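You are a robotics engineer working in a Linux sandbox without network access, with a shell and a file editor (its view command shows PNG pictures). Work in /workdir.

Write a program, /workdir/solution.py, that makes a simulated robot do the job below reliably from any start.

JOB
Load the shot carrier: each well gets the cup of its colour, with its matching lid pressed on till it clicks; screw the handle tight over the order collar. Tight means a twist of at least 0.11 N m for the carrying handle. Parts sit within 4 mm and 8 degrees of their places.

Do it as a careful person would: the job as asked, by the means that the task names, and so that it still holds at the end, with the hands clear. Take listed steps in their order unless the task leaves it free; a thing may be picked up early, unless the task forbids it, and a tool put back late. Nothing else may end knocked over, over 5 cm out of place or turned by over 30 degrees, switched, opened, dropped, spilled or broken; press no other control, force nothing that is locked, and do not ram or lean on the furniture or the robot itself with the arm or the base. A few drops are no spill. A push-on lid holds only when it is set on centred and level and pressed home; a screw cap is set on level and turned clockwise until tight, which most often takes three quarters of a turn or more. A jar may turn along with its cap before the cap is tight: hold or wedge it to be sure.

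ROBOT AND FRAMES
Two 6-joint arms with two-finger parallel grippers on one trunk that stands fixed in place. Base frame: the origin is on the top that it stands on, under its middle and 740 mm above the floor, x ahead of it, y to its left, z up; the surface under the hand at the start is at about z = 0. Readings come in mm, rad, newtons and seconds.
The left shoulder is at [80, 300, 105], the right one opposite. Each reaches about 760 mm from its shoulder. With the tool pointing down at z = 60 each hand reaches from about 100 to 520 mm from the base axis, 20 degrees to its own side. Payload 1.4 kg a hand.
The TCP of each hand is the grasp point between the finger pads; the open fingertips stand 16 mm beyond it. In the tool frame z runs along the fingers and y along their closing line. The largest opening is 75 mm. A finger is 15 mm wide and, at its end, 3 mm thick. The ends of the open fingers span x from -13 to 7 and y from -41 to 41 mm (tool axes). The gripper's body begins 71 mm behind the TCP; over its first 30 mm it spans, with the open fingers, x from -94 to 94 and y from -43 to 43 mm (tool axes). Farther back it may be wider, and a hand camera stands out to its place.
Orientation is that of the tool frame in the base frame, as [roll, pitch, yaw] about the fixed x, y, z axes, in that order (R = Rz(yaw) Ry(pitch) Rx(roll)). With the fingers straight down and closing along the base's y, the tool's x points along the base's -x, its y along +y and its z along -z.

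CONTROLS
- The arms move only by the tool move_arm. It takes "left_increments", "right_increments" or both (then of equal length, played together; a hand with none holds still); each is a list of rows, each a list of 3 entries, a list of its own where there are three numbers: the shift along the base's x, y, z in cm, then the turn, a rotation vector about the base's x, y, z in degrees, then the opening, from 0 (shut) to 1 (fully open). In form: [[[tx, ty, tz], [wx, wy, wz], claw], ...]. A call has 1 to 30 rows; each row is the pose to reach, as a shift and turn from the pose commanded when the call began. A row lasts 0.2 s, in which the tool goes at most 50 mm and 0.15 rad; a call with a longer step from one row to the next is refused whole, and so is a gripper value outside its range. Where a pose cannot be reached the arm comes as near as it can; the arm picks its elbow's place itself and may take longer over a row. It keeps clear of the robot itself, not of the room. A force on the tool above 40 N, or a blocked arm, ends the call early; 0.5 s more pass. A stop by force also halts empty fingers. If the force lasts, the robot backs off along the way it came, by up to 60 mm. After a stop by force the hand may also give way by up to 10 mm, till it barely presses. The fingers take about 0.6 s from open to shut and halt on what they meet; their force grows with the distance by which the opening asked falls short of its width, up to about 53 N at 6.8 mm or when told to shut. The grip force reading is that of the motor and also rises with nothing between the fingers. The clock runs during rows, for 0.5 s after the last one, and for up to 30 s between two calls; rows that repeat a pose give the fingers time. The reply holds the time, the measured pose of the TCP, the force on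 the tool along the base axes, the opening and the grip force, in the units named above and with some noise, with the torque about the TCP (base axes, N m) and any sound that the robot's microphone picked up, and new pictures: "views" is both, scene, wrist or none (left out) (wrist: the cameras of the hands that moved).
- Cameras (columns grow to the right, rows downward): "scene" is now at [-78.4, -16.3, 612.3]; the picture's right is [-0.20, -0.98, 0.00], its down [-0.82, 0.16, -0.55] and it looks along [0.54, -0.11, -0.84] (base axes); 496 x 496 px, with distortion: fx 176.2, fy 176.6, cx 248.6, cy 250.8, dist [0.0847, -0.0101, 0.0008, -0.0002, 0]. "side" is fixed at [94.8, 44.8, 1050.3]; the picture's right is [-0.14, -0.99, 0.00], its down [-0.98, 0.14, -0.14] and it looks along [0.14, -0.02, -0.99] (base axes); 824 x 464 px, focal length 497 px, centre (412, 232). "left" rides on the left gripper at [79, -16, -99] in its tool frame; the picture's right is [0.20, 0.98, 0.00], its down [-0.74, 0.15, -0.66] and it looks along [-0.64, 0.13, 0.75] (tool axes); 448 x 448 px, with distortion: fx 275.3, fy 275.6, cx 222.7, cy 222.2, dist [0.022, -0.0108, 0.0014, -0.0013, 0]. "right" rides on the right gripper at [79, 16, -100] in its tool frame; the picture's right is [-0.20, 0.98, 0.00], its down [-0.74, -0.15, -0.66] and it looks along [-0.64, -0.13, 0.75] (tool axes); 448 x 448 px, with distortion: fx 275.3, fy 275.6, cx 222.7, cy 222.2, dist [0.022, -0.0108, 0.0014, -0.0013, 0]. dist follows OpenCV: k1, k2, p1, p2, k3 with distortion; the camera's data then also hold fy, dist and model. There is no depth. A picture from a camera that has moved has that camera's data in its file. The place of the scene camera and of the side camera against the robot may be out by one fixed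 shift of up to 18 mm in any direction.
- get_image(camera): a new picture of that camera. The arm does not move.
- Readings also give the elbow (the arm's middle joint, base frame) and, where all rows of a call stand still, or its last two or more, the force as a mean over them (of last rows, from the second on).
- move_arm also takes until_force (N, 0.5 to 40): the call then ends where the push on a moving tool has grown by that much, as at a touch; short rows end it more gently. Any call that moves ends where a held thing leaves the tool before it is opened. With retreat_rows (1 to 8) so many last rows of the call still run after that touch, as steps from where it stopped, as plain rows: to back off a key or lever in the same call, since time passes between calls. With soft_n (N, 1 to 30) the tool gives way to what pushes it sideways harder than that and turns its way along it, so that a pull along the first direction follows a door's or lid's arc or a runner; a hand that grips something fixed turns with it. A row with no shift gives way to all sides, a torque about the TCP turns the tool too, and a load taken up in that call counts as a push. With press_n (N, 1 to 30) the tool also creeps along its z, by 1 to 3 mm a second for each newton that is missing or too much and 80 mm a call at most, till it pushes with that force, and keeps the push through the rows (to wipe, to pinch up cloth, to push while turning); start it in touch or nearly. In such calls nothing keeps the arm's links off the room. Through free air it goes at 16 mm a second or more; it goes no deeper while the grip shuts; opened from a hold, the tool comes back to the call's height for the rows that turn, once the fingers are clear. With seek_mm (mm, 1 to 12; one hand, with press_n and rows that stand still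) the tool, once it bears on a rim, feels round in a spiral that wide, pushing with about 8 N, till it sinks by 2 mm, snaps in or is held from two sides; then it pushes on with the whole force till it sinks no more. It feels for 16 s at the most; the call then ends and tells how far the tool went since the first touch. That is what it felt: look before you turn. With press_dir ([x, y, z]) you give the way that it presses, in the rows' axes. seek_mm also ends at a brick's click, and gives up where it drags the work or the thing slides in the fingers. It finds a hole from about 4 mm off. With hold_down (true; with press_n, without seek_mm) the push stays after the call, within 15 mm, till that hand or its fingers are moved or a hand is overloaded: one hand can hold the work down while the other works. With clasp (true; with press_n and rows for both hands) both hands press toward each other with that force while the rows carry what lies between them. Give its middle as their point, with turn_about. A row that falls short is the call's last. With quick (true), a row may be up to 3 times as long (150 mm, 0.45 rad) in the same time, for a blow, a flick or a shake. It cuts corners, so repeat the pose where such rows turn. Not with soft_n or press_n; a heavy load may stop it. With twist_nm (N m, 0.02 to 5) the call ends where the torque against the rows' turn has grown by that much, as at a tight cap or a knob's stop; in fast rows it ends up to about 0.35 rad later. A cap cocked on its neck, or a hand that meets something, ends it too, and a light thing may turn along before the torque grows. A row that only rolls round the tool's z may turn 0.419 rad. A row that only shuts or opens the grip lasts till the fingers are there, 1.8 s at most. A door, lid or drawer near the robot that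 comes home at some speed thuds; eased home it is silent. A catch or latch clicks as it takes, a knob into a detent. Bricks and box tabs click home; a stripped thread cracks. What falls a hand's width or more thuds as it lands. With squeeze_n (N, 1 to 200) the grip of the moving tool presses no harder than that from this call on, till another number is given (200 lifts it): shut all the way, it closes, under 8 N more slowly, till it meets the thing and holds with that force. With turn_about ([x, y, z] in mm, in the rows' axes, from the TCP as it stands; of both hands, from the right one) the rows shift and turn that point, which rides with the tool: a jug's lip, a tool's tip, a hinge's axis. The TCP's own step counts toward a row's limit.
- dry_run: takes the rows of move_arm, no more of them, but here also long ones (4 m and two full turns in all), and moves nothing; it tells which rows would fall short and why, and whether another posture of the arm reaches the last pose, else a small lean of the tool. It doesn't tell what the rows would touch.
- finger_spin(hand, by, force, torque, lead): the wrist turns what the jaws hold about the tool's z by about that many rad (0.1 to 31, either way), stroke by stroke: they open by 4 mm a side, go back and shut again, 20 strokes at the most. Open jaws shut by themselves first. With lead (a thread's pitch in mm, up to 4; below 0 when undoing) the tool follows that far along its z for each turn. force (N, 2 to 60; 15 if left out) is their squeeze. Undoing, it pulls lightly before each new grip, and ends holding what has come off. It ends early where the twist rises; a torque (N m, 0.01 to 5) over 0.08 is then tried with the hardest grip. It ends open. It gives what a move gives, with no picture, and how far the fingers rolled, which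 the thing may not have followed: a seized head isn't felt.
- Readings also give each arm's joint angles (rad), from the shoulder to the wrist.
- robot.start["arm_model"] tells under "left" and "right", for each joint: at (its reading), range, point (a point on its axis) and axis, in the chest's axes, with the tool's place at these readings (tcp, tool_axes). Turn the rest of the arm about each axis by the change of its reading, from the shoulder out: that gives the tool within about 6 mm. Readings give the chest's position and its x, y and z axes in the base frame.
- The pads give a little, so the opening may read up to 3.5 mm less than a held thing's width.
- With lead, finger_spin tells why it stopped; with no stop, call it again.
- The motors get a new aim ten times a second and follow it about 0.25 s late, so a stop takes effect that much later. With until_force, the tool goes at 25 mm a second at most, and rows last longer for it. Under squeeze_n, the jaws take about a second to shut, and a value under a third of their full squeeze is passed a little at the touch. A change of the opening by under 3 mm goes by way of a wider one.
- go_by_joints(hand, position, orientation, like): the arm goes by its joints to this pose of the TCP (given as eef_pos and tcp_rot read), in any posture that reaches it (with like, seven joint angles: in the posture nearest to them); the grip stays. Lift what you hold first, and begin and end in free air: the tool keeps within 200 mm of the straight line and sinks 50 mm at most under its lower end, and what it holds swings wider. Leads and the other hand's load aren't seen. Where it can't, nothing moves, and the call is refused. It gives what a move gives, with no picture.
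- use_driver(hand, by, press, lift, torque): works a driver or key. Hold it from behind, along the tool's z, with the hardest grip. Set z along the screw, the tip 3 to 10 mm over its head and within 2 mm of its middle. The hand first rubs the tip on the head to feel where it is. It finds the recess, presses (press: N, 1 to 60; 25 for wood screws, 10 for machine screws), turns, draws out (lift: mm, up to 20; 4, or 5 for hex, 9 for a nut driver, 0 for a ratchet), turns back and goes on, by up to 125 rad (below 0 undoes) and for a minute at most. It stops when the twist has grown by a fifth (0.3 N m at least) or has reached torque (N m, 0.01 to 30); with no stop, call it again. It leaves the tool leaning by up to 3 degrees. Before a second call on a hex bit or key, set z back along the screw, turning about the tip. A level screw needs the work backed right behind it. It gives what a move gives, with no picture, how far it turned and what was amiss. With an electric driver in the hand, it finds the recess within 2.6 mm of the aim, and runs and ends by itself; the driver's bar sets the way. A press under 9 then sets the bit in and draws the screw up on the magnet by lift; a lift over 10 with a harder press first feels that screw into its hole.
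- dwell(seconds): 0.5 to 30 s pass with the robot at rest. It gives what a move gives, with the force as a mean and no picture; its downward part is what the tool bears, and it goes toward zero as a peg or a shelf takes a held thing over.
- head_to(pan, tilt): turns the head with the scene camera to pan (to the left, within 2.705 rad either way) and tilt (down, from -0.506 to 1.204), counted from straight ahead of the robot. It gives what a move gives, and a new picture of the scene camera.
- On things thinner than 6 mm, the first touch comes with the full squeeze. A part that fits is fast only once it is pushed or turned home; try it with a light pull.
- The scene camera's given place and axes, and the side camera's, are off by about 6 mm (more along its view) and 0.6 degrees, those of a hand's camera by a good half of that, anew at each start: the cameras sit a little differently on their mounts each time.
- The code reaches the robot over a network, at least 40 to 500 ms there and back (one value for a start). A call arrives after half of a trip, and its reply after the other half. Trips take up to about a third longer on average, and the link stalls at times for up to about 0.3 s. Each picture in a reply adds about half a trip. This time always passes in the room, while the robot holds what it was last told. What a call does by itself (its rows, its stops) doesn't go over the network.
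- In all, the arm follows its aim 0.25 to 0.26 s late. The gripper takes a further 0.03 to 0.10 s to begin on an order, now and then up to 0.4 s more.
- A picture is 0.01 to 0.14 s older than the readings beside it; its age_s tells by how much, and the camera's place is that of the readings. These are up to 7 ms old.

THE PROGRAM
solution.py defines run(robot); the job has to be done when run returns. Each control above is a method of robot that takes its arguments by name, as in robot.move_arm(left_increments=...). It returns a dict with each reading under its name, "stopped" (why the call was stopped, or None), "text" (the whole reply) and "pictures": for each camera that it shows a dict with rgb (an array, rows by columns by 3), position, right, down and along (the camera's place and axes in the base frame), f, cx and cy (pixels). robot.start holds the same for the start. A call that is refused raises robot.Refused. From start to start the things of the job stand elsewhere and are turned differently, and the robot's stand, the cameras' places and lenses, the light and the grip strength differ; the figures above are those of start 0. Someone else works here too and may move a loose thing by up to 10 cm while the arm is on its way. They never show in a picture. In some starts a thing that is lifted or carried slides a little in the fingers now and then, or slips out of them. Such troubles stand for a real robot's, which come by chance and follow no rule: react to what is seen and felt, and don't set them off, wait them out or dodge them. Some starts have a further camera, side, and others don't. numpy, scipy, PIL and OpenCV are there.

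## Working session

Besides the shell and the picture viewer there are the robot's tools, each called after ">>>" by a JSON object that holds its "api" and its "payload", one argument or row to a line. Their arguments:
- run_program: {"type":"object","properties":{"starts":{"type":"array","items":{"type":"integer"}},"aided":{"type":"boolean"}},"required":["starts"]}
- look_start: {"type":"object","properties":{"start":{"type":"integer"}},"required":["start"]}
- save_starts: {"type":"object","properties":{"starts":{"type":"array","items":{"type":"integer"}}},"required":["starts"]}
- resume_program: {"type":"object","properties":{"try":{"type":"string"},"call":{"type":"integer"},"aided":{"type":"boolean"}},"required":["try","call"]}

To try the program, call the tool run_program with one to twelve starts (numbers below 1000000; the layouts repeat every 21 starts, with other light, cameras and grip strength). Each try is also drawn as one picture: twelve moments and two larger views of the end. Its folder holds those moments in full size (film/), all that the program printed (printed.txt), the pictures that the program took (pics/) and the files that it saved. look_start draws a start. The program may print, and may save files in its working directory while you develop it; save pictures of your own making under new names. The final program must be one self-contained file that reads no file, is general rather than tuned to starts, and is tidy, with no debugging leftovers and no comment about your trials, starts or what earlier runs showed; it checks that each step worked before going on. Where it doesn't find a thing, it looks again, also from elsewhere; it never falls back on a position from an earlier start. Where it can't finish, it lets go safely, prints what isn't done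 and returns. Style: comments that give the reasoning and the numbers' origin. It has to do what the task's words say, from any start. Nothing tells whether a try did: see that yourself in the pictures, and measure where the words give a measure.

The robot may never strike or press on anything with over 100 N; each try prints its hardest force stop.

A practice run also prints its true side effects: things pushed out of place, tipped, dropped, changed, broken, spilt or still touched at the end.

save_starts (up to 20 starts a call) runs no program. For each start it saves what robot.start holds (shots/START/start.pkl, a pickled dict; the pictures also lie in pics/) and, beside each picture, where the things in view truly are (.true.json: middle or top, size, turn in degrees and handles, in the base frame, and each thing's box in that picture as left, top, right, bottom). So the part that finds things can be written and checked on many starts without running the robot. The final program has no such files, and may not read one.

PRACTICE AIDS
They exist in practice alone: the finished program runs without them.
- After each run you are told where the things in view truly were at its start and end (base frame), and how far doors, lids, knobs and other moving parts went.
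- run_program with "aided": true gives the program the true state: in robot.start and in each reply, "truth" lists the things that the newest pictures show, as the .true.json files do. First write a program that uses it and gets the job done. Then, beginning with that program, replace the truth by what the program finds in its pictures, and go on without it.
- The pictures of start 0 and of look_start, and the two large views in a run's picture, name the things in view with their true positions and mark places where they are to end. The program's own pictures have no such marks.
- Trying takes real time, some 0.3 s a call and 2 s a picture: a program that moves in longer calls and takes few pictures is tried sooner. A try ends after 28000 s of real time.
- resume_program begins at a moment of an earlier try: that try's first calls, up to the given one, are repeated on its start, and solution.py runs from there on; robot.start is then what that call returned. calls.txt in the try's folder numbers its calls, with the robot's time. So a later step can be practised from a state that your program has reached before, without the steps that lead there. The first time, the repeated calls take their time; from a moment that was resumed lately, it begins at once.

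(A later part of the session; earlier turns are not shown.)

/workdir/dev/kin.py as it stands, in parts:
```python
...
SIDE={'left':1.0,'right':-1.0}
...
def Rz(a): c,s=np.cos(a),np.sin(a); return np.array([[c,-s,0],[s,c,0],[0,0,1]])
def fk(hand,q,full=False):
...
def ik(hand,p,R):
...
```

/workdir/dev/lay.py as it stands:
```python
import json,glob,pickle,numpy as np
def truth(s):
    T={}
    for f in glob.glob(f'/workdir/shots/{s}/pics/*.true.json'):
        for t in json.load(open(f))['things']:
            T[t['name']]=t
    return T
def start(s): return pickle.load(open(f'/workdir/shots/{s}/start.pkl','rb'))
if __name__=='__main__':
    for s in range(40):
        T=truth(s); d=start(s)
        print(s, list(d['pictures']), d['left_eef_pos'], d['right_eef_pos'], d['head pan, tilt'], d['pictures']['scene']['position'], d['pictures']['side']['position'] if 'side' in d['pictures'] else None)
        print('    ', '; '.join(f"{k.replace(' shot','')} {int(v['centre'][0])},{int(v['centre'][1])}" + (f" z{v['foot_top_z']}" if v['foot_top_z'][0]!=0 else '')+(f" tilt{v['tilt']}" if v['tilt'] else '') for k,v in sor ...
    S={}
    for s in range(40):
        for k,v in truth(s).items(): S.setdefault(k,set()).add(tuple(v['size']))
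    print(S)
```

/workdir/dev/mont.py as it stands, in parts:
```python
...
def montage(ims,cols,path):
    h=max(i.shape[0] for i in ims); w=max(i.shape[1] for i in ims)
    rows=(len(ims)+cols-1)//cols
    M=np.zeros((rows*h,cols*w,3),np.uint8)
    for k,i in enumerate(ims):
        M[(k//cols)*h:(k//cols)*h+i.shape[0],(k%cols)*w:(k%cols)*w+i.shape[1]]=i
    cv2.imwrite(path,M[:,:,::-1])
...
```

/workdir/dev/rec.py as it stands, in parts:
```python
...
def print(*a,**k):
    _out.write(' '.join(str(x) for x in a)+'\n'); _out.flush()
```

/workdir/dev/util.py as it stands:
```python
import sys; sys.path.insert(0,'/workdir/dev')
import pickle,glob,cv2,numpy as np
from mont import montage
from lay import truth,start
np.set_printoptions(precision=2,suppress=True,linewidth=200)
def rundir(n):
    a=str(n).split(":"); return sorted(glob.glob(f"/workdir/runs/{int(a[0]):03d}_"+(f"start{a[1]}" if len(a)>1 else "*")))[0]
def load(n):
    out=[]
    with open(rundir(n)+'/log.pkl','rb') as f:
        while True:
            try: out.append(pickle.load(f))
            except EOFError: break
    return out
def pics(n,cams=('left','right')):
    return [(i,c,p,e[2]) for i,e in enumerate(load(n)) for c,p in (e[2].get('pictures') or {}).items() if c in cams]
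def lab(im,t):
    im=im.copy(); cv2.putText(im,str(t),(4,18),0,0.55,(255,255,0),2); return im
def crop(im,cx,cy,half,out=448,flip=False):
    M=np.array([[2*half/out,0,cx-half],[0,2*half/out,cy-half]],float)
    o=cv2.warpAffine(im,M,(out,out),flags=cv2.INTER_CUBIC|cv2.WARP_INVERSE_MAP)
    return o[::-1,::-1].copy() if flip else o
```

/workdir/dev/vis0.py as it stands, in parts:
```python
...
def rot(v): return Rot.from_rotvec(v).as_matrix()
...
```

View /workdir/start0/pics/000_scene.png

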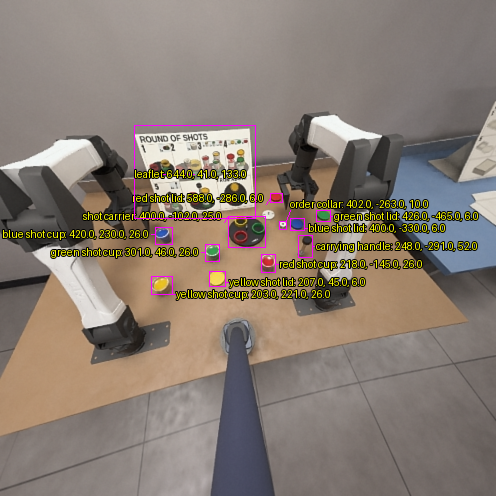

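View /workdir/start0/pics/000_side.png

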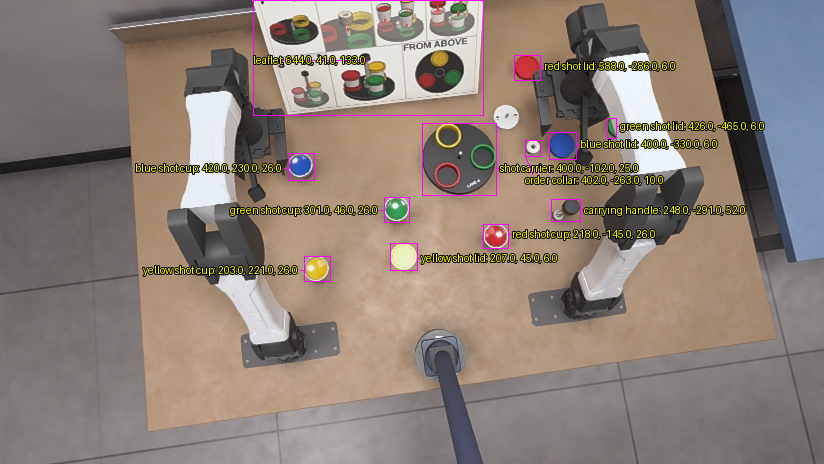

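```bash
cd /workdir/dev && cat mont.py && python3 -c "
from util import *
P=pics(4)
print(len(P))
montage([lab(p['rgb'][::-1,::-1].copy(),f'{i}{c}') for i,c,p,r in P][:16],4,'../out/m.png')
" && python3 lay.py | head -42 | cut -c1-330
```

```text
import sys; sys.path.insert(0,'/workdir/dev')
from lay import *
import cv2
def montage(ims,cols,path):
    h=max(i.shape[0] for i in ims); w=max(i.shape[1] for i in ims)
    rows=(len(ims)+cols-1)//cols
    M=np.zeros((rows*h,cols*w,3),np.uint8)
    for k,i in enumerate(ims):
        M[(k//cols)*h:(k//cols)*h+i.shape[0],(k%cols)*w:(k%cols)*w+i.shape[1]]=i
    cv2.imwrite(path,M[:,:,::-1])
if __name__=='__main__':
    for g in range(4):
        ims=[]
        for s in range(g*6,min(21,g*6+6)):
            im=start(s)['pictures']['side']['rgb'].copy()
            cv2.putText(im,str(s),(5,25),0,0.8,(255,255,0),2); ims.append(im)
        montage(ims,2,f'/workdir/out/side{g}.png')
17
0 ['scene', 'right', 'left', 'side'] [399.1, 296.8, 101.1] [398.5, -296.6, 126.2] [-0.197, 0.991] [-78.4 -16.3 612.3] [  94.8   44.8 1050.3]
     blue cup 420,230; blue lid 400,-330; carrying handle 248,-291; green cup 301,46; green lid 426,-465; leaflet 644,41; order collar 402,-263; red cup 218,-145; red lid 588,-286; shot carrier 400,-102; yellow cup 203,221; yellow lid 207,45
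1 ['scene', 'right', 'left', 'side'] [392.6, 296.3, 111.9] [389.6, -219.5, 117.9] [0.105, 0.929] [-72.3   9.2 617.7] [ 709.5  227.4 1025.8]
     blue cup 730,-120; blue lid 170,-100; carrying handle 87,-160; green cup 600,57; green lid 255,5; leaflet 444,-357; order collar 309,-210; red cup 511,-194; red lid 76,-123; shot carrier 415,-53; yellow cup 767,37; yellow lid 276,154
2 ['scene', 'right', 'left', 'side'] [398.2, 296.0, 112.2] [398.2, -296.6, 118.8] [-0.082, 0.895] [-69.6  -7.4 620.8] [ -9.2 -73.5 943.4]
     blue cup 420,230; blue lid 400,-330; carrying handle 143,-219; green cup 183,-126; green lid 274,133; leaflet 630,2; order collar 413,-248; red cup 336,215; red lid 254,-338; shot carrier 402,-62; yellow cup 398,135; yellow lid 226,-233
3 ['scene', 'right', 'left', 'side'] [398.1, 296.5, 111.6] [398.7, -296.6, 118.6] [-0.103, 0.93] [-72.5  -9.  617.6] [ -30.4    3.9 1003.1]
     blue cup 370,280; blue lid 350,-280; carrying handle 129,9; green cup 149,-158; green lid 423,-110; leaflet 598,15; order collar 480,-283; red cup 184,196; red lid 300,-191; shot carrier 286,-36; yellow cup 348,106; yellow lid 203,106
4 ['scene', 'right', 'left', 'side'] [397.4, 296.1, 118.4] [394.9, -296.6, 125.4] [-0.195, 0.909] [-72.  -17.5 619.5] [ 505.3 -280.3 1428.9]
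     blue cup 420,180; blue lid 400,-380; carrying handle 314,-20; green cup 417,92; green lid 599,-378; leaflet 658,-87; order collar 480,-342; red cup 254,46; red lid 256,-97; shot carrier 439,-59; yellow cup 245,185; yellow lid 342,-219
5 ['scene', 'right', 'left', 'side'] [397.5, 296.7, 111.9] [398.4, -296.4, 118.8] [-0.152, 1.009] [-79.2 -12.3 610.9] [135.9 178.8 972.9]
     blue cup 420,230; blue lid 400,-330; carrying handle 299,-428; green cup 203,260; green lid 492,99; leaflet 660,-72; order collar 313,-285; red cup 279,159; red lid 475,-363; shot carrier 409,-107; yellow cup 372,101; yellow lid 268,-162
6 ['scene', 'right', 'left', 'side'] [392.3, 296.6, 113.5] [399.1, -296.7, 118.9] [-0.262, 1.145] [-92.5 -18.1 600.7] [  26.6  131.6 1043.4]
     blue cup 370,280; blue lid 350,-280; carrying handle 443,99; green cup 72,144; green lid 490,-382; leaflet 608,29; order collar 484,-222; red cup 375,190; red lid 237,-329; shot carrier 273,0; yellow cup 226,195; yellow lid 267,-191
7 ['scene', 'right', 'left', 'side'] [397.8, 296.7, 110.1] [399.9, -296.3, 116.7] [-0.014, 1.019] [-79.   -1.1 610.2] [124.7 173.7 980.1]
     blue cup 420,280; blue lid 400,-280; carrying handle 273,-206; green cup 164,-151; green lid 460,47; leaflet 658,-16; order collar 348,-33; red cup 451,175; red lid 367,-170; shot carrier 251,144; yellow cup 270,-47; yellow lid 236,-304
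8 ['scene', 'right', 'left', 'side'] [398.6, 296.2, 124.2] [299.2, -242.6, 125.6] [0.056, 1.065] [-83.1   4.4 606.5] [ 54.9 104.7 986.1]
     blue cup 601,219; blue lid 191,-163; carrying handle 51,-136; green cup 327,36; green lid 230,-84; leaflet 566,-117; order collar 332,-88; red cup 423,347; red lid 110,99; shot carrier 439,121; yellow cup 320,230; yellow lid 202,137
9 ['scene', 'right', 'left', 'side'] [399.7, 296.0, 104.4] [398.4, -296.4, 119.6] [0.051, 1.082] [-84.6   3.9 605.2] [ 124.   -68.3 1085.4]
     blue cup 420,330; blue lid 400,-230; carrying handle 430,22; green cup 363,114; green lid 580,-279; leaflet 659,60; order collar 488,46; red cup 470,191; red lid 207,-206; shot carrier 173,41; yellow cup 346,-60; yellow lid 438,-58
10 ['scene', 'right', 'left', 'side'] [398.6, 296.4, 112.7] [398.5, -296.0, 119.1] [-0.105, 1.011] [-78.8  -8.5 610.8] [ 41.2 201.1 921.9]
     blue cup 420,230; blue lid 400,-330; carrying handle 517,-69; green cup 290,161; green lid 270,-325; leaflet 659,-40; order collar 274,-190; red cup 403,150; red lid 128,-96; shot carrier 369,-18; yellow cup 196,89; yellow lid 365,-207
11 ['scene', 'right', 'left', 'side'] [388.3, 220.4, 123.9] [399.0, -296.0, 118.8] [-0.195, 0.934] [-73.9 -17.1 617.3] [ 452.5 -537.3 1041.8]
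     blue cup 276,106; blue lid 658,-304; carrying handle 535,-171; green cup 500,-37; green lid 722,-398; leaflet 634,88; order collar 361,-428; red cup 410,22; red lid 420,-398; shot carrier 342,-152; yellow cup 152,80; yellow lid 307,-349
12 ['scene', 'right', 'left', 'side'] [397.5, 296.2, 107.5] [400.4, -296.2, 116.3] [-0.335, 1.103] [-90.5 -24.2 603.6] [  73.9 -262.1 1086.4]
     blue cup 370,230; blue lid 350,-330; carrying handle 252,74; green cup 412,89; green lid 247,-425; leaflet 609,-40; order collar 460,-175; red cup 146,157; red lid 135,-180; shot carrier 325,-108; yellow cup 90,-63; yellow lid 418,-422
13 ['scene', 'right', 'left', 'side'] [396.7, 296.5, 118.9] [398.2, -297.0, 119.0] [-0.031, 0.997] [-77.2  -2.6 612. ] [ 357.   315.5 1391.3]
     blue cup 420,230; blue lid 400,-330; carrying handle 218,-193; green cup 357,-234; green lid 243,-296; leaflet 649,7; order collar 577,-325; red cup 210,78; red lid 323,-420; shot carrier 389,24; yellow cup 295,348; yellow lid 162,-11
14 ['scene', 'right', 'left', 'side'] [391.9, 296.3, 109.1] [400.6, -296.3, 116.5] [-0.098, 1.0] [-77.8  -8.1 611.7] [  5.2 -55.5 966.1]
     blue cup 420,280; blue lid 400,-280; carrying handle 398,-175; green cup 217,-61; green lid 310,168; leaflet 659,10; order collar 307,-26; red cup 202,65; red lid 241,-283; shot carrier 455,-6; yellow cup 200,232; yellow lid 304,-160
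15 ['scene', 'right', 'left', 'side'] [398.8, 296.4, 111.9] [398.9, -296.2, 119.2] [-0.072, 0.946] [-73.3  -6.2 616.3] [ 150.8    1.7 1043.4]
     blue cup 420,330; blue lid 400,-230; carrying handle 533,-263; green cup 278,195; green lid 302,-172; leaflet 666,36; order collar 422,-139; red cup 274,85; red lid 219,-152; shot carrier 417,11; yellow cup 502,172; yellow lid 148,87
16 ['scene', 'right', 'left', 'side'] [397.5, 296.7, 112.1] [398.4, -296.4, 119.2] [-0.058, 1.016] [-78.9  -4.6 610.4] [ 97.5  10.  994.1]
     blue cup 420,230; blue lid 400,-330; carrying handle 201,-62; green cup 258,76; green lid 280,-47; leaflet 641,-23; order collar 427,-215; red cup 431,84; red lid 307,-343; shot carrier 426,-60; yellow cup 302,283; yellow lid 338,-230
17 ['scene', 'right', 'left', 'side'] [397.0, 296.5, 112.2] [398.6, -296.5, 118.8] [-0.005, 1.021] [-7.93e+01 -4.00e-01  6.10e+02] [  5.2  -1.4 994.9]
     blue cup 420,280; blue lid 400,-280; carrying handle 490,-341; green cup 344,59; green lid 500,-248; leaflet 659,10; order collar 410,-126; red cup 481,80; red lid 313,-355; shot carrier 226,-123; yellow cup 274,314; yellow lid 484,-77
18 ['scene', 'right', 'left', 'side'] [399.9, 297.1, 109.6] [399.0, -295.9, 119.1] [0.209, 1.019] [-80.9  16.8 610.1] [ 147.1 -267.4  994.3]
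     blue cup 420,430; blue lid 400,-130; carrying handle 395,-231; green cup 135,96; green lid 216,201; leaflet 631,125; order collar 343,72; red cup 162,375; red lid 161,-115; shot carrier 395,199; yellow cup 219,293; yellow lid 597,-171
19 ['scene', 'right', 'left', 'side'] [395.7, 296.6, 113.0] [397.8, -296.4, 119.6] [0.07, 0.915] [-70.9   6.3 619.1] [ 108.9  -70.3 1023.5]
     blue cup 420,330; blue lid 400,-230; carrying handle 484,-328; green cup 203,267; green lid 188,125; leaflet 655,80; order collar 517,-206; red cup 495,173; red lid 246,-17; shot carrier 417,-34; yellow cup 305,368; yellow lid 275,-227
20 ['scene', 'right', 'left', 'side'] [399.0, 296.8, 119.0] [396.8, -296.8, 125.8] [0.012, 0.958] [-74.1   1.1 615.1] [ 105.7  -19.  1004.7]
     blue cup 420,330; blue lid 400,-230; carrying handle 488,216; green cup 206,273; green lid 495,-194; leaflet 659,60; order collar 182,29; red cup 506,-78; red lid 206,-251; shot carrier 340,-49; yellow cup 377,224; yellow lid 319,-212
```

View /workdir/out/m.png

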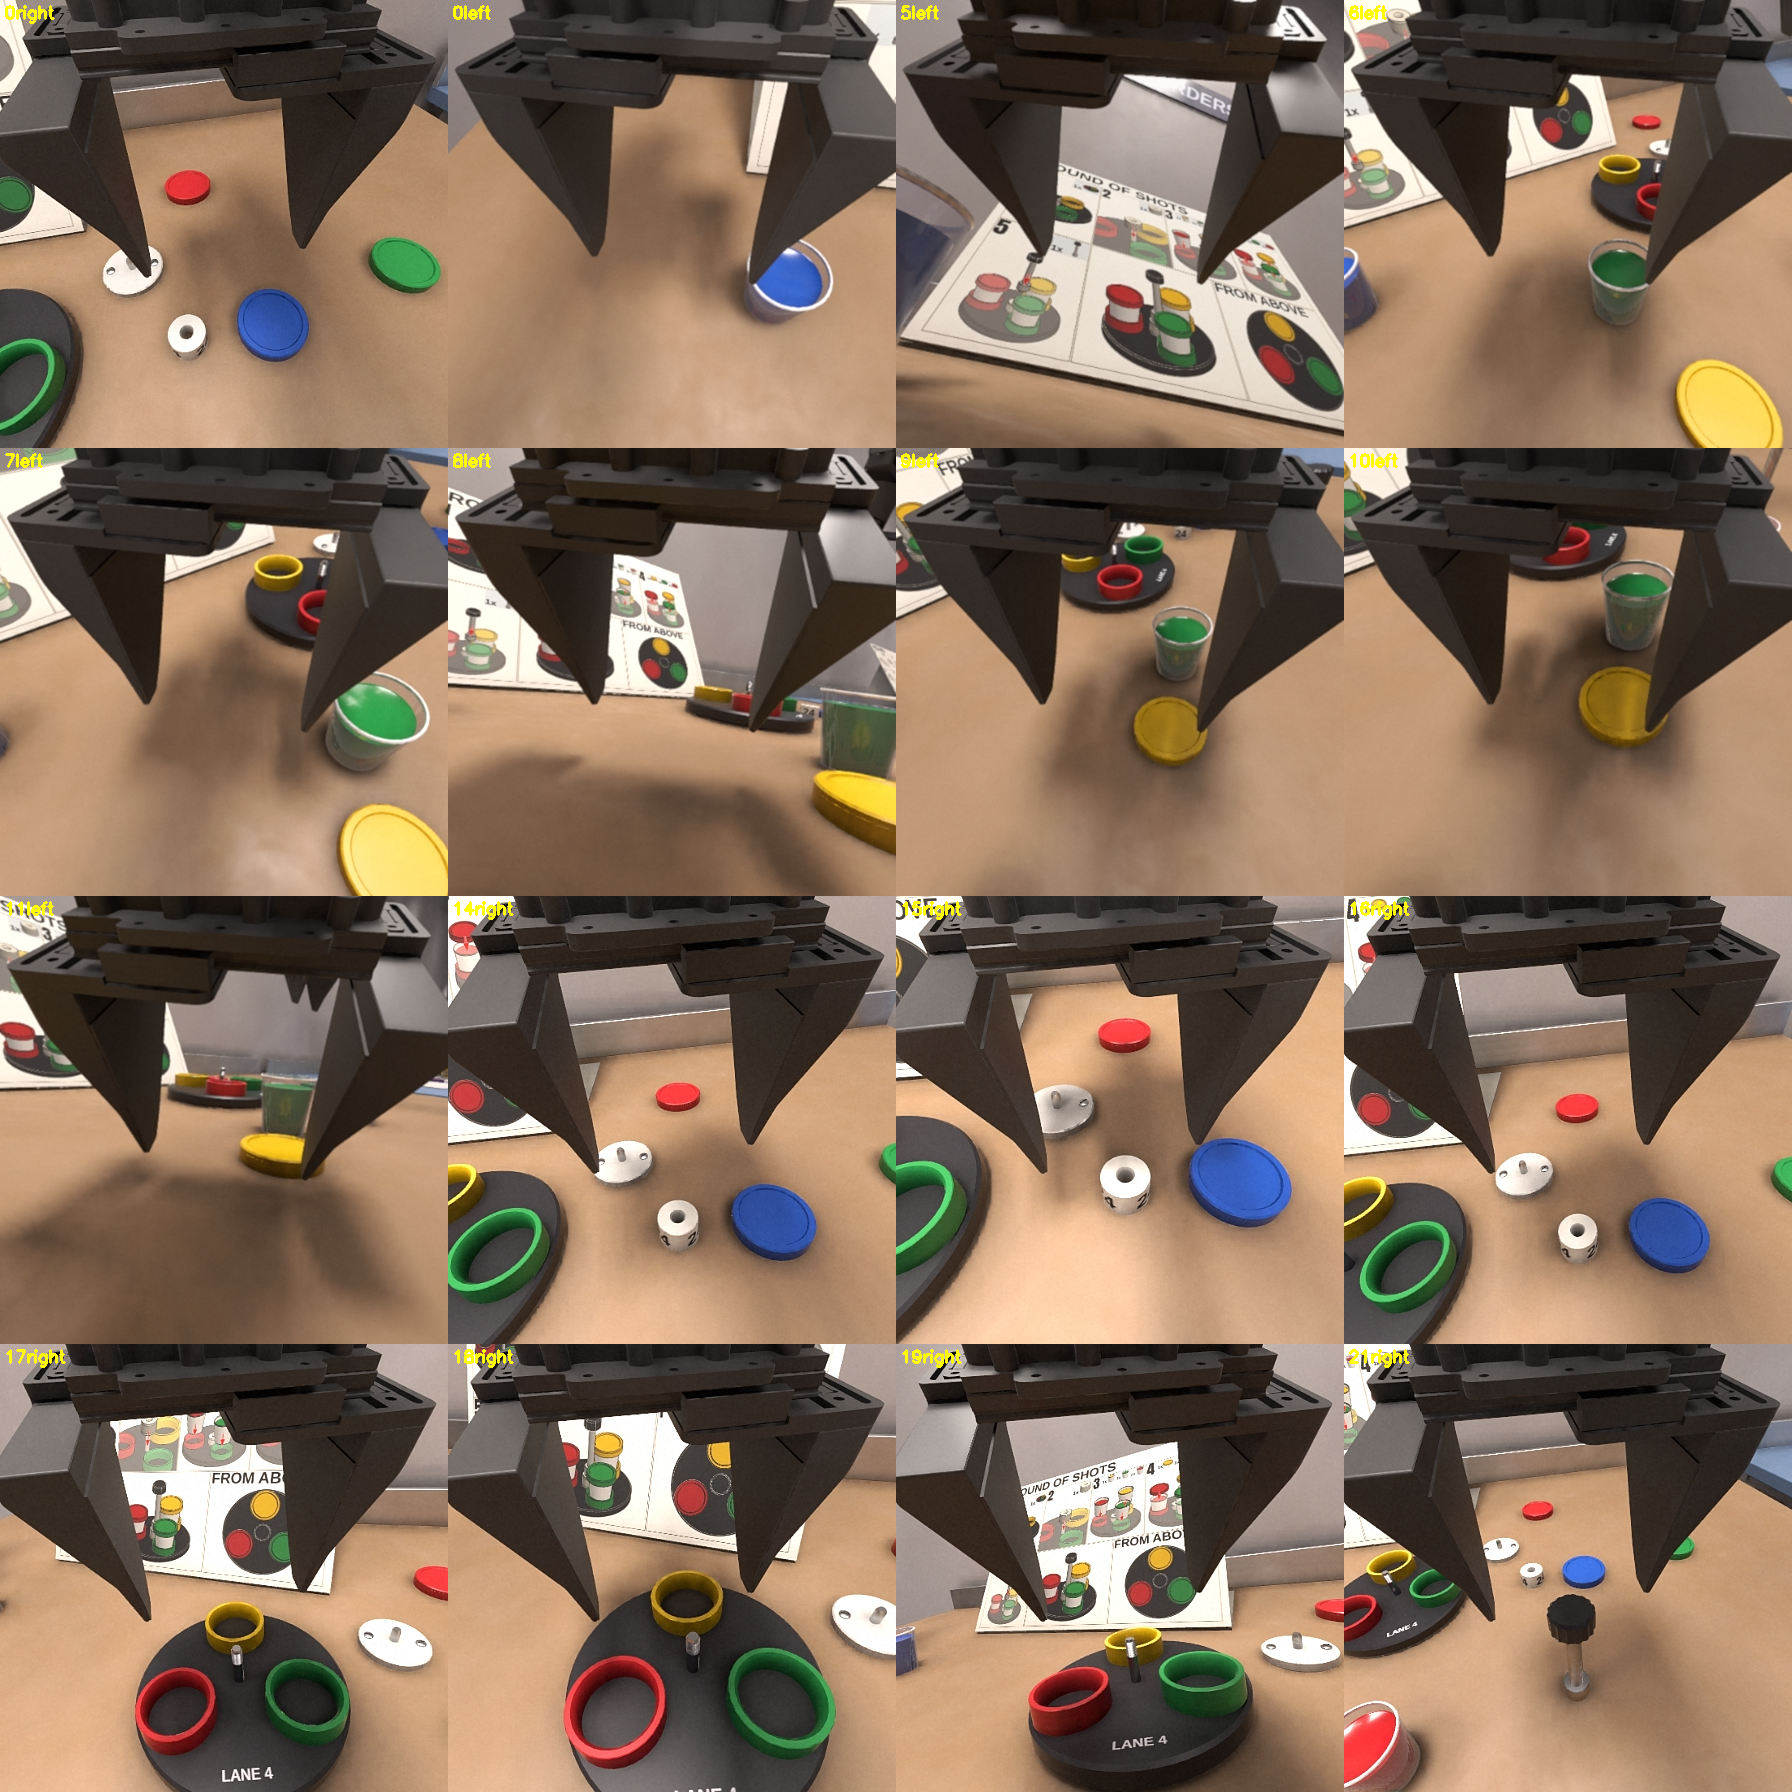

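```bash
cd /workdir/dev && python3 -c "
from util import *
L=load(4)
r=L[6][2]
print({k:v for k,v in r.items() if k not in('pictures',)})
print({k:v for k,v in r['pictures']['left'].items() if k!='rgb'})
print([k for k in L[0][2]])
for e in L:
    if e[2].get('stopped'): print(e[2]['stopped'])
"; grep -n "hand_mask" -A14 vis0.py | head -30
cat > t13.py <<'E'
from t4 import *
import kin
data=pickle.load(open('../out/cal2.pkl','rb'))
G=dict(off=[3]*6,cam=[3]*3+[.35]*3,base=[1,1],shift=[8,8,4],rad=[6],droop=[.5,.5],play=[.2,.2])
for key,D in list(data.items()):
    s,h=key; T=truth(s)['shot carrier']; c=np.r_[T['centre'][:2],0]; yaw=np.radians(T['yaw'])
    D=[d for d in D if np.median(np.abs(d['res']))<0.4 and len(d['res'])>200]
    for d in D:
        d['q']=ik(h,*d['tp']); tp,tR=d['tp']; d['mount']=(tR.T@(d['v'].c-tp),tR.T@d['v'].R)
    def resid(x,raw=False):
        out=[]; B=rot(np.r_[x['base'][:2],0]/57.3); C=rot(x['cam'][3:]/57.3)
        for d in D:
            q=d['q']; pit=q[1:4].sum(); g=np.array([np.sin(pit),np.cos(q[4])*np.cos(pit)])
            p,R=fk(h,q+(x['off']+np.r_[0,0,0,x['droop']*g+x['play']*np.tanh(g/0.05),0])/57.3); p=p+x['rad']*Rz(-SIDE[h]*q[0])[:,0]
            b=np.array([60,300*SIDE[h],0]); p,R=b+B@(p-b)+x['shift'],B@R
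            cp=p+R@(d['mount'][0]+x['cam'][:3]); cR=R@C@d['mount'][1]; M=cR.T@Rz(yaw)@d['R'].T
            r=np.r_[cR.T@(c-cp)-d['p'],M[2,1],M[0,2],M[1,0]]
            out.append(r*[1,1,1,57.3,57.3,57.3] if raw else np.r_[r[:2]/0.4,r[2]/0.5,r[3:]*57.3/0.2])
        return np.array(out)
    for ex in (['shift'],['base','shift'],['base','shift','rad'],['base','shift','rad','droop'],['base','shift','rad','droop','play']):
        use=['off','cam']+ex
        def un(y):
            o={k:np.zeros(len(v)) for k,v in G.items()}; i=0
            for k in use: o[k]=y[i:i+len(G[k])]*G[k]; i+=len(G[k])
            return o
        y=np.zeros(sum(len(G[k]) for k in use)); f=lambda y:np.r_[resid(un(y)).ravel(),y]
        for it in range(3):
            r0=f(y); J=np.array([(f(y+1e-4*e)-r0)/1e-4 for e in np.eye(len(y))]).T; y=y-np.linalg.lstsq(J,r0,rcond=None)[0]
        x=un(y)
        print(key,len(ex),'%.0f'%((f(y)**2).sum()/2),np.sqrt((resid(x,1)**2).mean(0)))
    print('    ',' '.join(f"{k}{x[k]}" for k in use))
E
python3 t13.py
```

```text
{'stopped': None, 'text': "t: 9.2\nleft_eef_pos: [279.1, 82.2, 119.8]\nleft_tcp_rot: [3.117, 0.272, 2.353]\nleft_force: [-0.9, 0.9, 0.6]\nleft_wrist_torque: [0.08, -0.07, -0.05]\nleft_grip_width: 75.0\nleft_grip_force: 0.0\nleft_joint angles: [0.796, 0.056, 0.0, 1.777, 1.037, 1.597, 0.007]\nleft_elbow: [83.9, 274.9, 368.9]\nright_eef_pos: [381.9, -299.2, 171.2]\nright_tcp_rot: [3.14, 0.267, 3.14]\nright_force: [0.3, 0.5, 0.2]\nright_wrist_torque: [0.0, -0.03, 0.0]\nright_grip_width: 75.0\nright_grip_force: 0.1\nright_joint angles: [0.002, 0.126, 0.0, 1.496, 1.253, 1.569, 0.003]\nright_elbow: [113.0, -299.9, 366.9]\nleft joints allow a turn about the tool's z of: [2.094, -2.094]\nchest position: [-0.2, -0.2, 105.1]\nchest axes: [[1.0, 0.0, 0.0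], [0.0, 1.0, 0.0], [0.0, 0.0, 1.0]]\nhead pan, tilt: [-0.197, 0.991]\nstops so far: 1, the hardest at 40 N", 't': 9.2, 'left_eef_pos': [279.1, 82.2, 119.8], 'left_tcp_rot': [3.117, 0.272, 2.353], 'left_force': [-0.9, 0.9, 0.6], 'left_wrist_torque': [0.08, -0.07, -0.05], 'left_grip_width': 75.0, 'left_grip_force': 0.0, 'left_joint angles': [0.796, 0.056, 0.0, 1.777, 1.037, 1.597, 0.007], 'left_elbow': [83.9, 274.9, 368.9], 'right_eef_pos': [381.9, -299.2, 171.2], 'right_tcp_rot': [3.14, 0.267, 3.14], 'right_force': [0.3, 0.5, 0.2], 'right_wrist_torque': [0.0, -0.03, 0.0], 'right_grip_width': 75.0, 'right_grip_force': 0.1, 'right_joint angles': [0.002, 0.126, 0.0, 1.496, 1.253, 1.569, 0.003], 'right_elbow': [113.0, -299.9, 366.9], "left joints allow a turn about the tool's z of": [2.094, -2.094], 'chest position': [-0.2, -0.2, 105.1], 'chest axes': [[1.0, 0.0, 0.0], [0.0, 1.0, 0.0], [0.0, 0.0, 1.0]], 'head pan, tilt': [-0.197, 0.991], 'stops so far': '1, the hardest at 40 N', 'truth': [{'name': 'shot carrier', 'centre': [400.0, -102.0, 25.0], 'size': [158.0, 158.0, 49.0], 'yaw': -70.0, 'tilt': 0, 'foot_top_z': [0.0, 49.0]}, {'name': 'green shot cup', 'centre': [301.0, 46.0, 26.0], 'size': [50.0, 50.0, 52.0], 'yaw': 18.0, 'tilt': 0, 'foot_top_z': [0.0, 52.0]}, {'name': 'yellow shot cup', 'centre': [203.0, 221.0, 26.0], 'size': [50.0, 50.0, 52.0], 'yaw': -10.0, 'tilt': 0, 'foot_top_z': [0.0, 52.0]}, {'name': 'red shot cup', 'centre': [218.0, -145.0, 26.0], 'size': [50.0, 50.0, 52.0], 'yaw': 55.0, 'tilt': 0, 'foot_top_z': [0.0, 52.0]}, {'name': 'order collar', 'centre': [402.0, -263.0, 10.0], 'size': [28.0, 27.0, 20.0], 'yaw': -35.0, 'tilt': 0, 'foot_top_z': [0.0, 20.0]}, {'name': 'green shot lid', 'centre': [426.0, -465.0, 6.0], 'size': [56.0, 56.0, 11.0], 'yaw': -27.0, 'tilt':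 0, 'foot_top_z': [0.0, 11.0]}, {'name': 'yellow shot lid', 'centre': [207.0, 45.0, 6.0], 'size': [56.0, 56.0, 11.0], 'yaw': -46.0, 'tilt': 0, 'foot_top_z': [0.0, 11.0]}, {'name': 'red shot lid', 'centre': [588.0, -286.0, 6.0], 'size': [56.0, 56.0, 11.0], 'yaw': 3.0, 'tilt': 0, 'foot_top_z': [0.0, 11.0]}, {'name': 'carrying handle', 'centre': [248.0, -291.0, 52.0], 'size': [32.0, 32.0, 104.0], 'yaw': 93.0, 'tilt': 0, 'foot_top_z': [0.0, 104.0]}, {'name': 'blue shot lid', 'centre': [400.0, -330.0, 6.0], 'size': [56.0, 56.0, 11.0], 'yaw': -90.0, 'tilt': 0, 'foot_top_z': [0.0, 11.0]}, {'name': 'blue shot cup', 'centre': [420.0, 230.0, 26.0], 'size': [50.0, 50.0, 52.0], 'yaw': -90.0, 'tilt': 0, 'foot_top_z': [0.0, 52.0]}, {'name': 'leaflet', 'centre': [644.0, 41.0, 133.0], 'size': [420.0, 193.0, 265.0], 'yaw': -91.0, 'tilt': 0, 'foot_top_z': [0.0, 265.0]}]}
{'position': array([192.9, 142.6, 195.2]), 'right': array([ 0.55,  0.83, -0.03]), 'down': array([ 0.47, -0.28,  0.83]), 'along': array([ 0.69, -0.48, -0.55]), 'f': 275.3, 'cx': 222.7, 'cy': 222.2, 'fy': 275.6, 'dist': array([ 0.02, -0.01,  0.  , -0.  ,  0.  ]), 'model': 'radial', 'age_s': 0.038}
['stopped', 'text', 't', 'left_eef_pos', 'left_tcp_rot', 'left_force', 'left_wrist_torque', 'left_grip_width', 'left_grip_force', 'left_joint angles', 'left_elbow', 'right_eef_pos', 'right_tcp_rot', 'right_force', 'right_wrist_torque', 'right_grip_width', 'right_grip_force', 'right_joint angles', 'right_elbow', 'chest position', 'chest axes', 'head pan, tilt', 'truth', 'pictures', 'arm_model']
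stopped in row 11 (left hand): the force on the tool passed its limit at 40 N (the readings are from after the stop); the commanded pose is now the measured one
93:def hand_mask(cam):
94-    m=np.zeros((448,448),np.float32)
95-    poly=np.array([[0,270],[100,190],[142,158],[153,166],[120,358],[215,360],[230,333],[277,335],[280,220],[297,185],[310,188],[400,295],[447,370],[447,447],[0,447]])
96-    if cam=='right': poly=np.c_[447-poly[:,0],poly[:,1]+5]
97-    cv2.fillPoly(m,[poly],1.0); return cv2.dilate(m,np.ones((7,7)))
98-def draw(v,sets,scale=3,box=None):
99-    im=cv2.resize(v.rgb.astype(np.uint8),None,fx=scale,fy=scale,interpolation=cv2.INTER_CUBIC)
100-    for pts,col in sets:
101-        for x,y in (np.asarray(pts).reshape(-1,2)+0.5)*scale-0.5: cv2.circle(im,(int(round(x)),int(round(y))),1,col,-1)
102-    if box: im=im[box[1]*scale:box[3]*scale,box[0]*scale:box[2]*scale]
103-    return im
(3, 'left') 1 239 [0.85 0.72 0.58 0.34 0.23 0.24]
(3, 'left') 2 129 [0.77 0.46 0.53 0.16 0.18 0.13]
(3, 'left') 3 113 [0.68 0.4  0.56 0.15 0.18 0.13]
(3, 'left') 4 103 [0.66 0.41 0.5  0.14 0.15 0.12]
(3, 'left') 5 102 [0.65 0.4  0.5  0.14 0.15 0.12]
     off[-1.09  1.    0.94  0.13 -2.27 -0.61] cam[-1.16  1.61  1.02  0.27  0.43 -0.03] base[-0.16 -1.07] shift[ 6.18 -0.31 -0.04] rad[-3.25] droop[ 0.24 -0.68] play[0.23 0.02]
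(3, 'right') 1 192 [0.77 0.79 0.46 0.24 0.19 0.2 ]
(3, 'right') 2 165 [0.77 0.72 0.49 0.19 0.16 0.16]
(3, 'right') 3 140 [0.69 0.64 0.52 0.19 0.15 0.13]
(3, 'right') 4 137 [0.69 0.64 0.48 0.2  0.14 0.14]
(3, 'right') 5 117 [0.58 0.62 0.38 0.19 0.12 0.14]
     off[ 0.92  0.56  1.39 -2.32  1.7   4.48] cam[ 0.08 -0.07 -1.77  0.13 -0.32  0.08] base[-0.11 -0.54] shift[ 2.44 -2.33  4.86] rad[-3.48] droop[ 0.04 -0.03] play[ 0.45 -0.12]
(6, 'left') 1 482 [1.13 1.01 0.84 0.54 0.31 0.33]
(6, 'left') 2 244 [1.02 0.72 0.78 0.22 0.18 0.16]
(6, 'left') 3 222 [0.97 0.63 0.75 0.21 0.18 0.16]
(6, 'left') 4 222 [0.96 0.64 0.75 0.22 0.18 0.16]
(6, 'left') 5 216 [0.95 0.63 0.72 0.22 0.18 0.16]
     off[-0.92  0.29  2.44 -5.66 -2.11  0.7 ] cam[-2.98  0.35 -3.15  0.48 -0.35 -0.05] base[ 0.79 -0.91] shift[-11.97   1.69   7.97] rad[-3.25] droop[0.07 0.21] play[ 0.02 -0.09]
(6, 'right') 1 259 [0.9  0.88 0.56 0.29 0.2  0.27]
(6, 'right') 2 235 [0.94 0.8  0.56 0.22 0.2  0.24]
(6, 'right') 3 209 [0.87 0.75 0.52 0.21 0.2  0.23]
(6, 'right') 4 197 [0.86 0.74 0.5  0.2  0.18 0.21]
(6, 'right') 5 191 [0.86 0.72 0.47 0.21 0.18 0.2 ]
     off[ 0.69  0.01  1.52 -0.52  1.62  2.35] cam[-2.18  0.61 -2.16 -0.33  0.43 -0.  ] base[ 0.05 -0.67] shift[9.22 0.78 2.14] rad[-3.91] droop[ 0.24 -0.61] play[ 0.3  -0.02]
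(20, 'left') 1 240 [0.96 0.69 0.68 0.25 0.23 0.22]
(20, 'left') 2 198 [0.95 0.61 0.67 0.16 0.21 0.17]
(20, 'left') 3 192 [0.92 0.61 0.66 0.16 0.21 0.17]
(20, 'left') 4 179 [0.89 0.58 0.67 0.14 0.19 0.16]
(20, 'left') 5 178 [0.89 0.57 0.67 0.14 0.19 0.16]
     off[ 0.65 -0.03  0.27  2.33  2.67  1.86] cam[-1.13 -0.41  2.65  0.03  0.12 -0.02] base[ 0.57 -0.14] shift[12.43 -1.34 -0.59] rad[-1.51] droop[ 0.63 -0.33] play[-0.01 -0.03]
(20, 'right') 1 359 [1.18 0.83 0.71 0.27 0.36 0.28]
(20, 'right') 2 279 [1.13 0.64 0.73 0.21 0.28 0.24]
(20, 'right') 3 271 [1.12 0.6  0.71 0.22 0.28 0.24]
(20, 'right') 4 266 [1.1  0.58 0.72 0.2  0.29 0.24]
(20, 'right') 5 258 [1.07 0.58 0.7  0.2  0.28 0.26]
     off[-0.1   0.61  0.2  -3.74  0.27 -0.5 ] cam[ 2.68 -3.5   0.72 -0.04 -0.1   0.1 ] base[-0.27 -0.75] shift[-12.68   2.1   -0.77] rad[-2.18] droop[-0.37  0.33] play[ 0.04 -0.09]
(24, 'left') 1 268 [0.89 0.86 0.7  0.3  0.22 0.24]
(24, 'left') 2 179 [0.82 0.67 0.68 0.13 0.2  0.15]
(24, 'left') 3 165 [0.76 0.65 0.67 0.12 0.2  0.16]
(24, 'left') 4 147 [0.7  0.65 0.63 0.12 0.18 0.15]
(24, 'left') 5 145 [0.7  0.64 0.61 0.12 0.18 0.15]
     off[-0.92  1.07  0.35  0.81 -2.23 -0.53] cam[-2.59  0.31 -0.36 -0.07 -0.06 -0.02] base[-0.32 -1.07] shift[ 9.35 -1.56 -4.04] rad[-3.61] droop[ 0.25 -0.67] play[ 0.14 -0.06]
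(24, 'right') 1 219 [0.79 0.77 0.63 0.27 0.23 0.21]
(24, 'right') 2 196 [0.8  0.71 0.66 0.23 0.21 0.18]
(24, 'right') 3 171 [0.75 0.63 0.62 0.23 0.2  0.16]
(24, 'right') 4 168 [0.74 0.63 0.61 0.24 0.17 0.16]
(24, 'right') 5 154 [0.67 0.62 0.58 0.23 0.17 0.16]
     off[ 0.82  0.53  1.62 -2.54  1.73  4.24] cam[-3.61 -1.18  0.49 -0.19 -0.37  0.09] base[-0.1 -0.5] shift[ 1.77 -2.61  5.81] rad[-3.46] droop[ 0.2  -0.12] play[ 0.34 -0.1 ]
```

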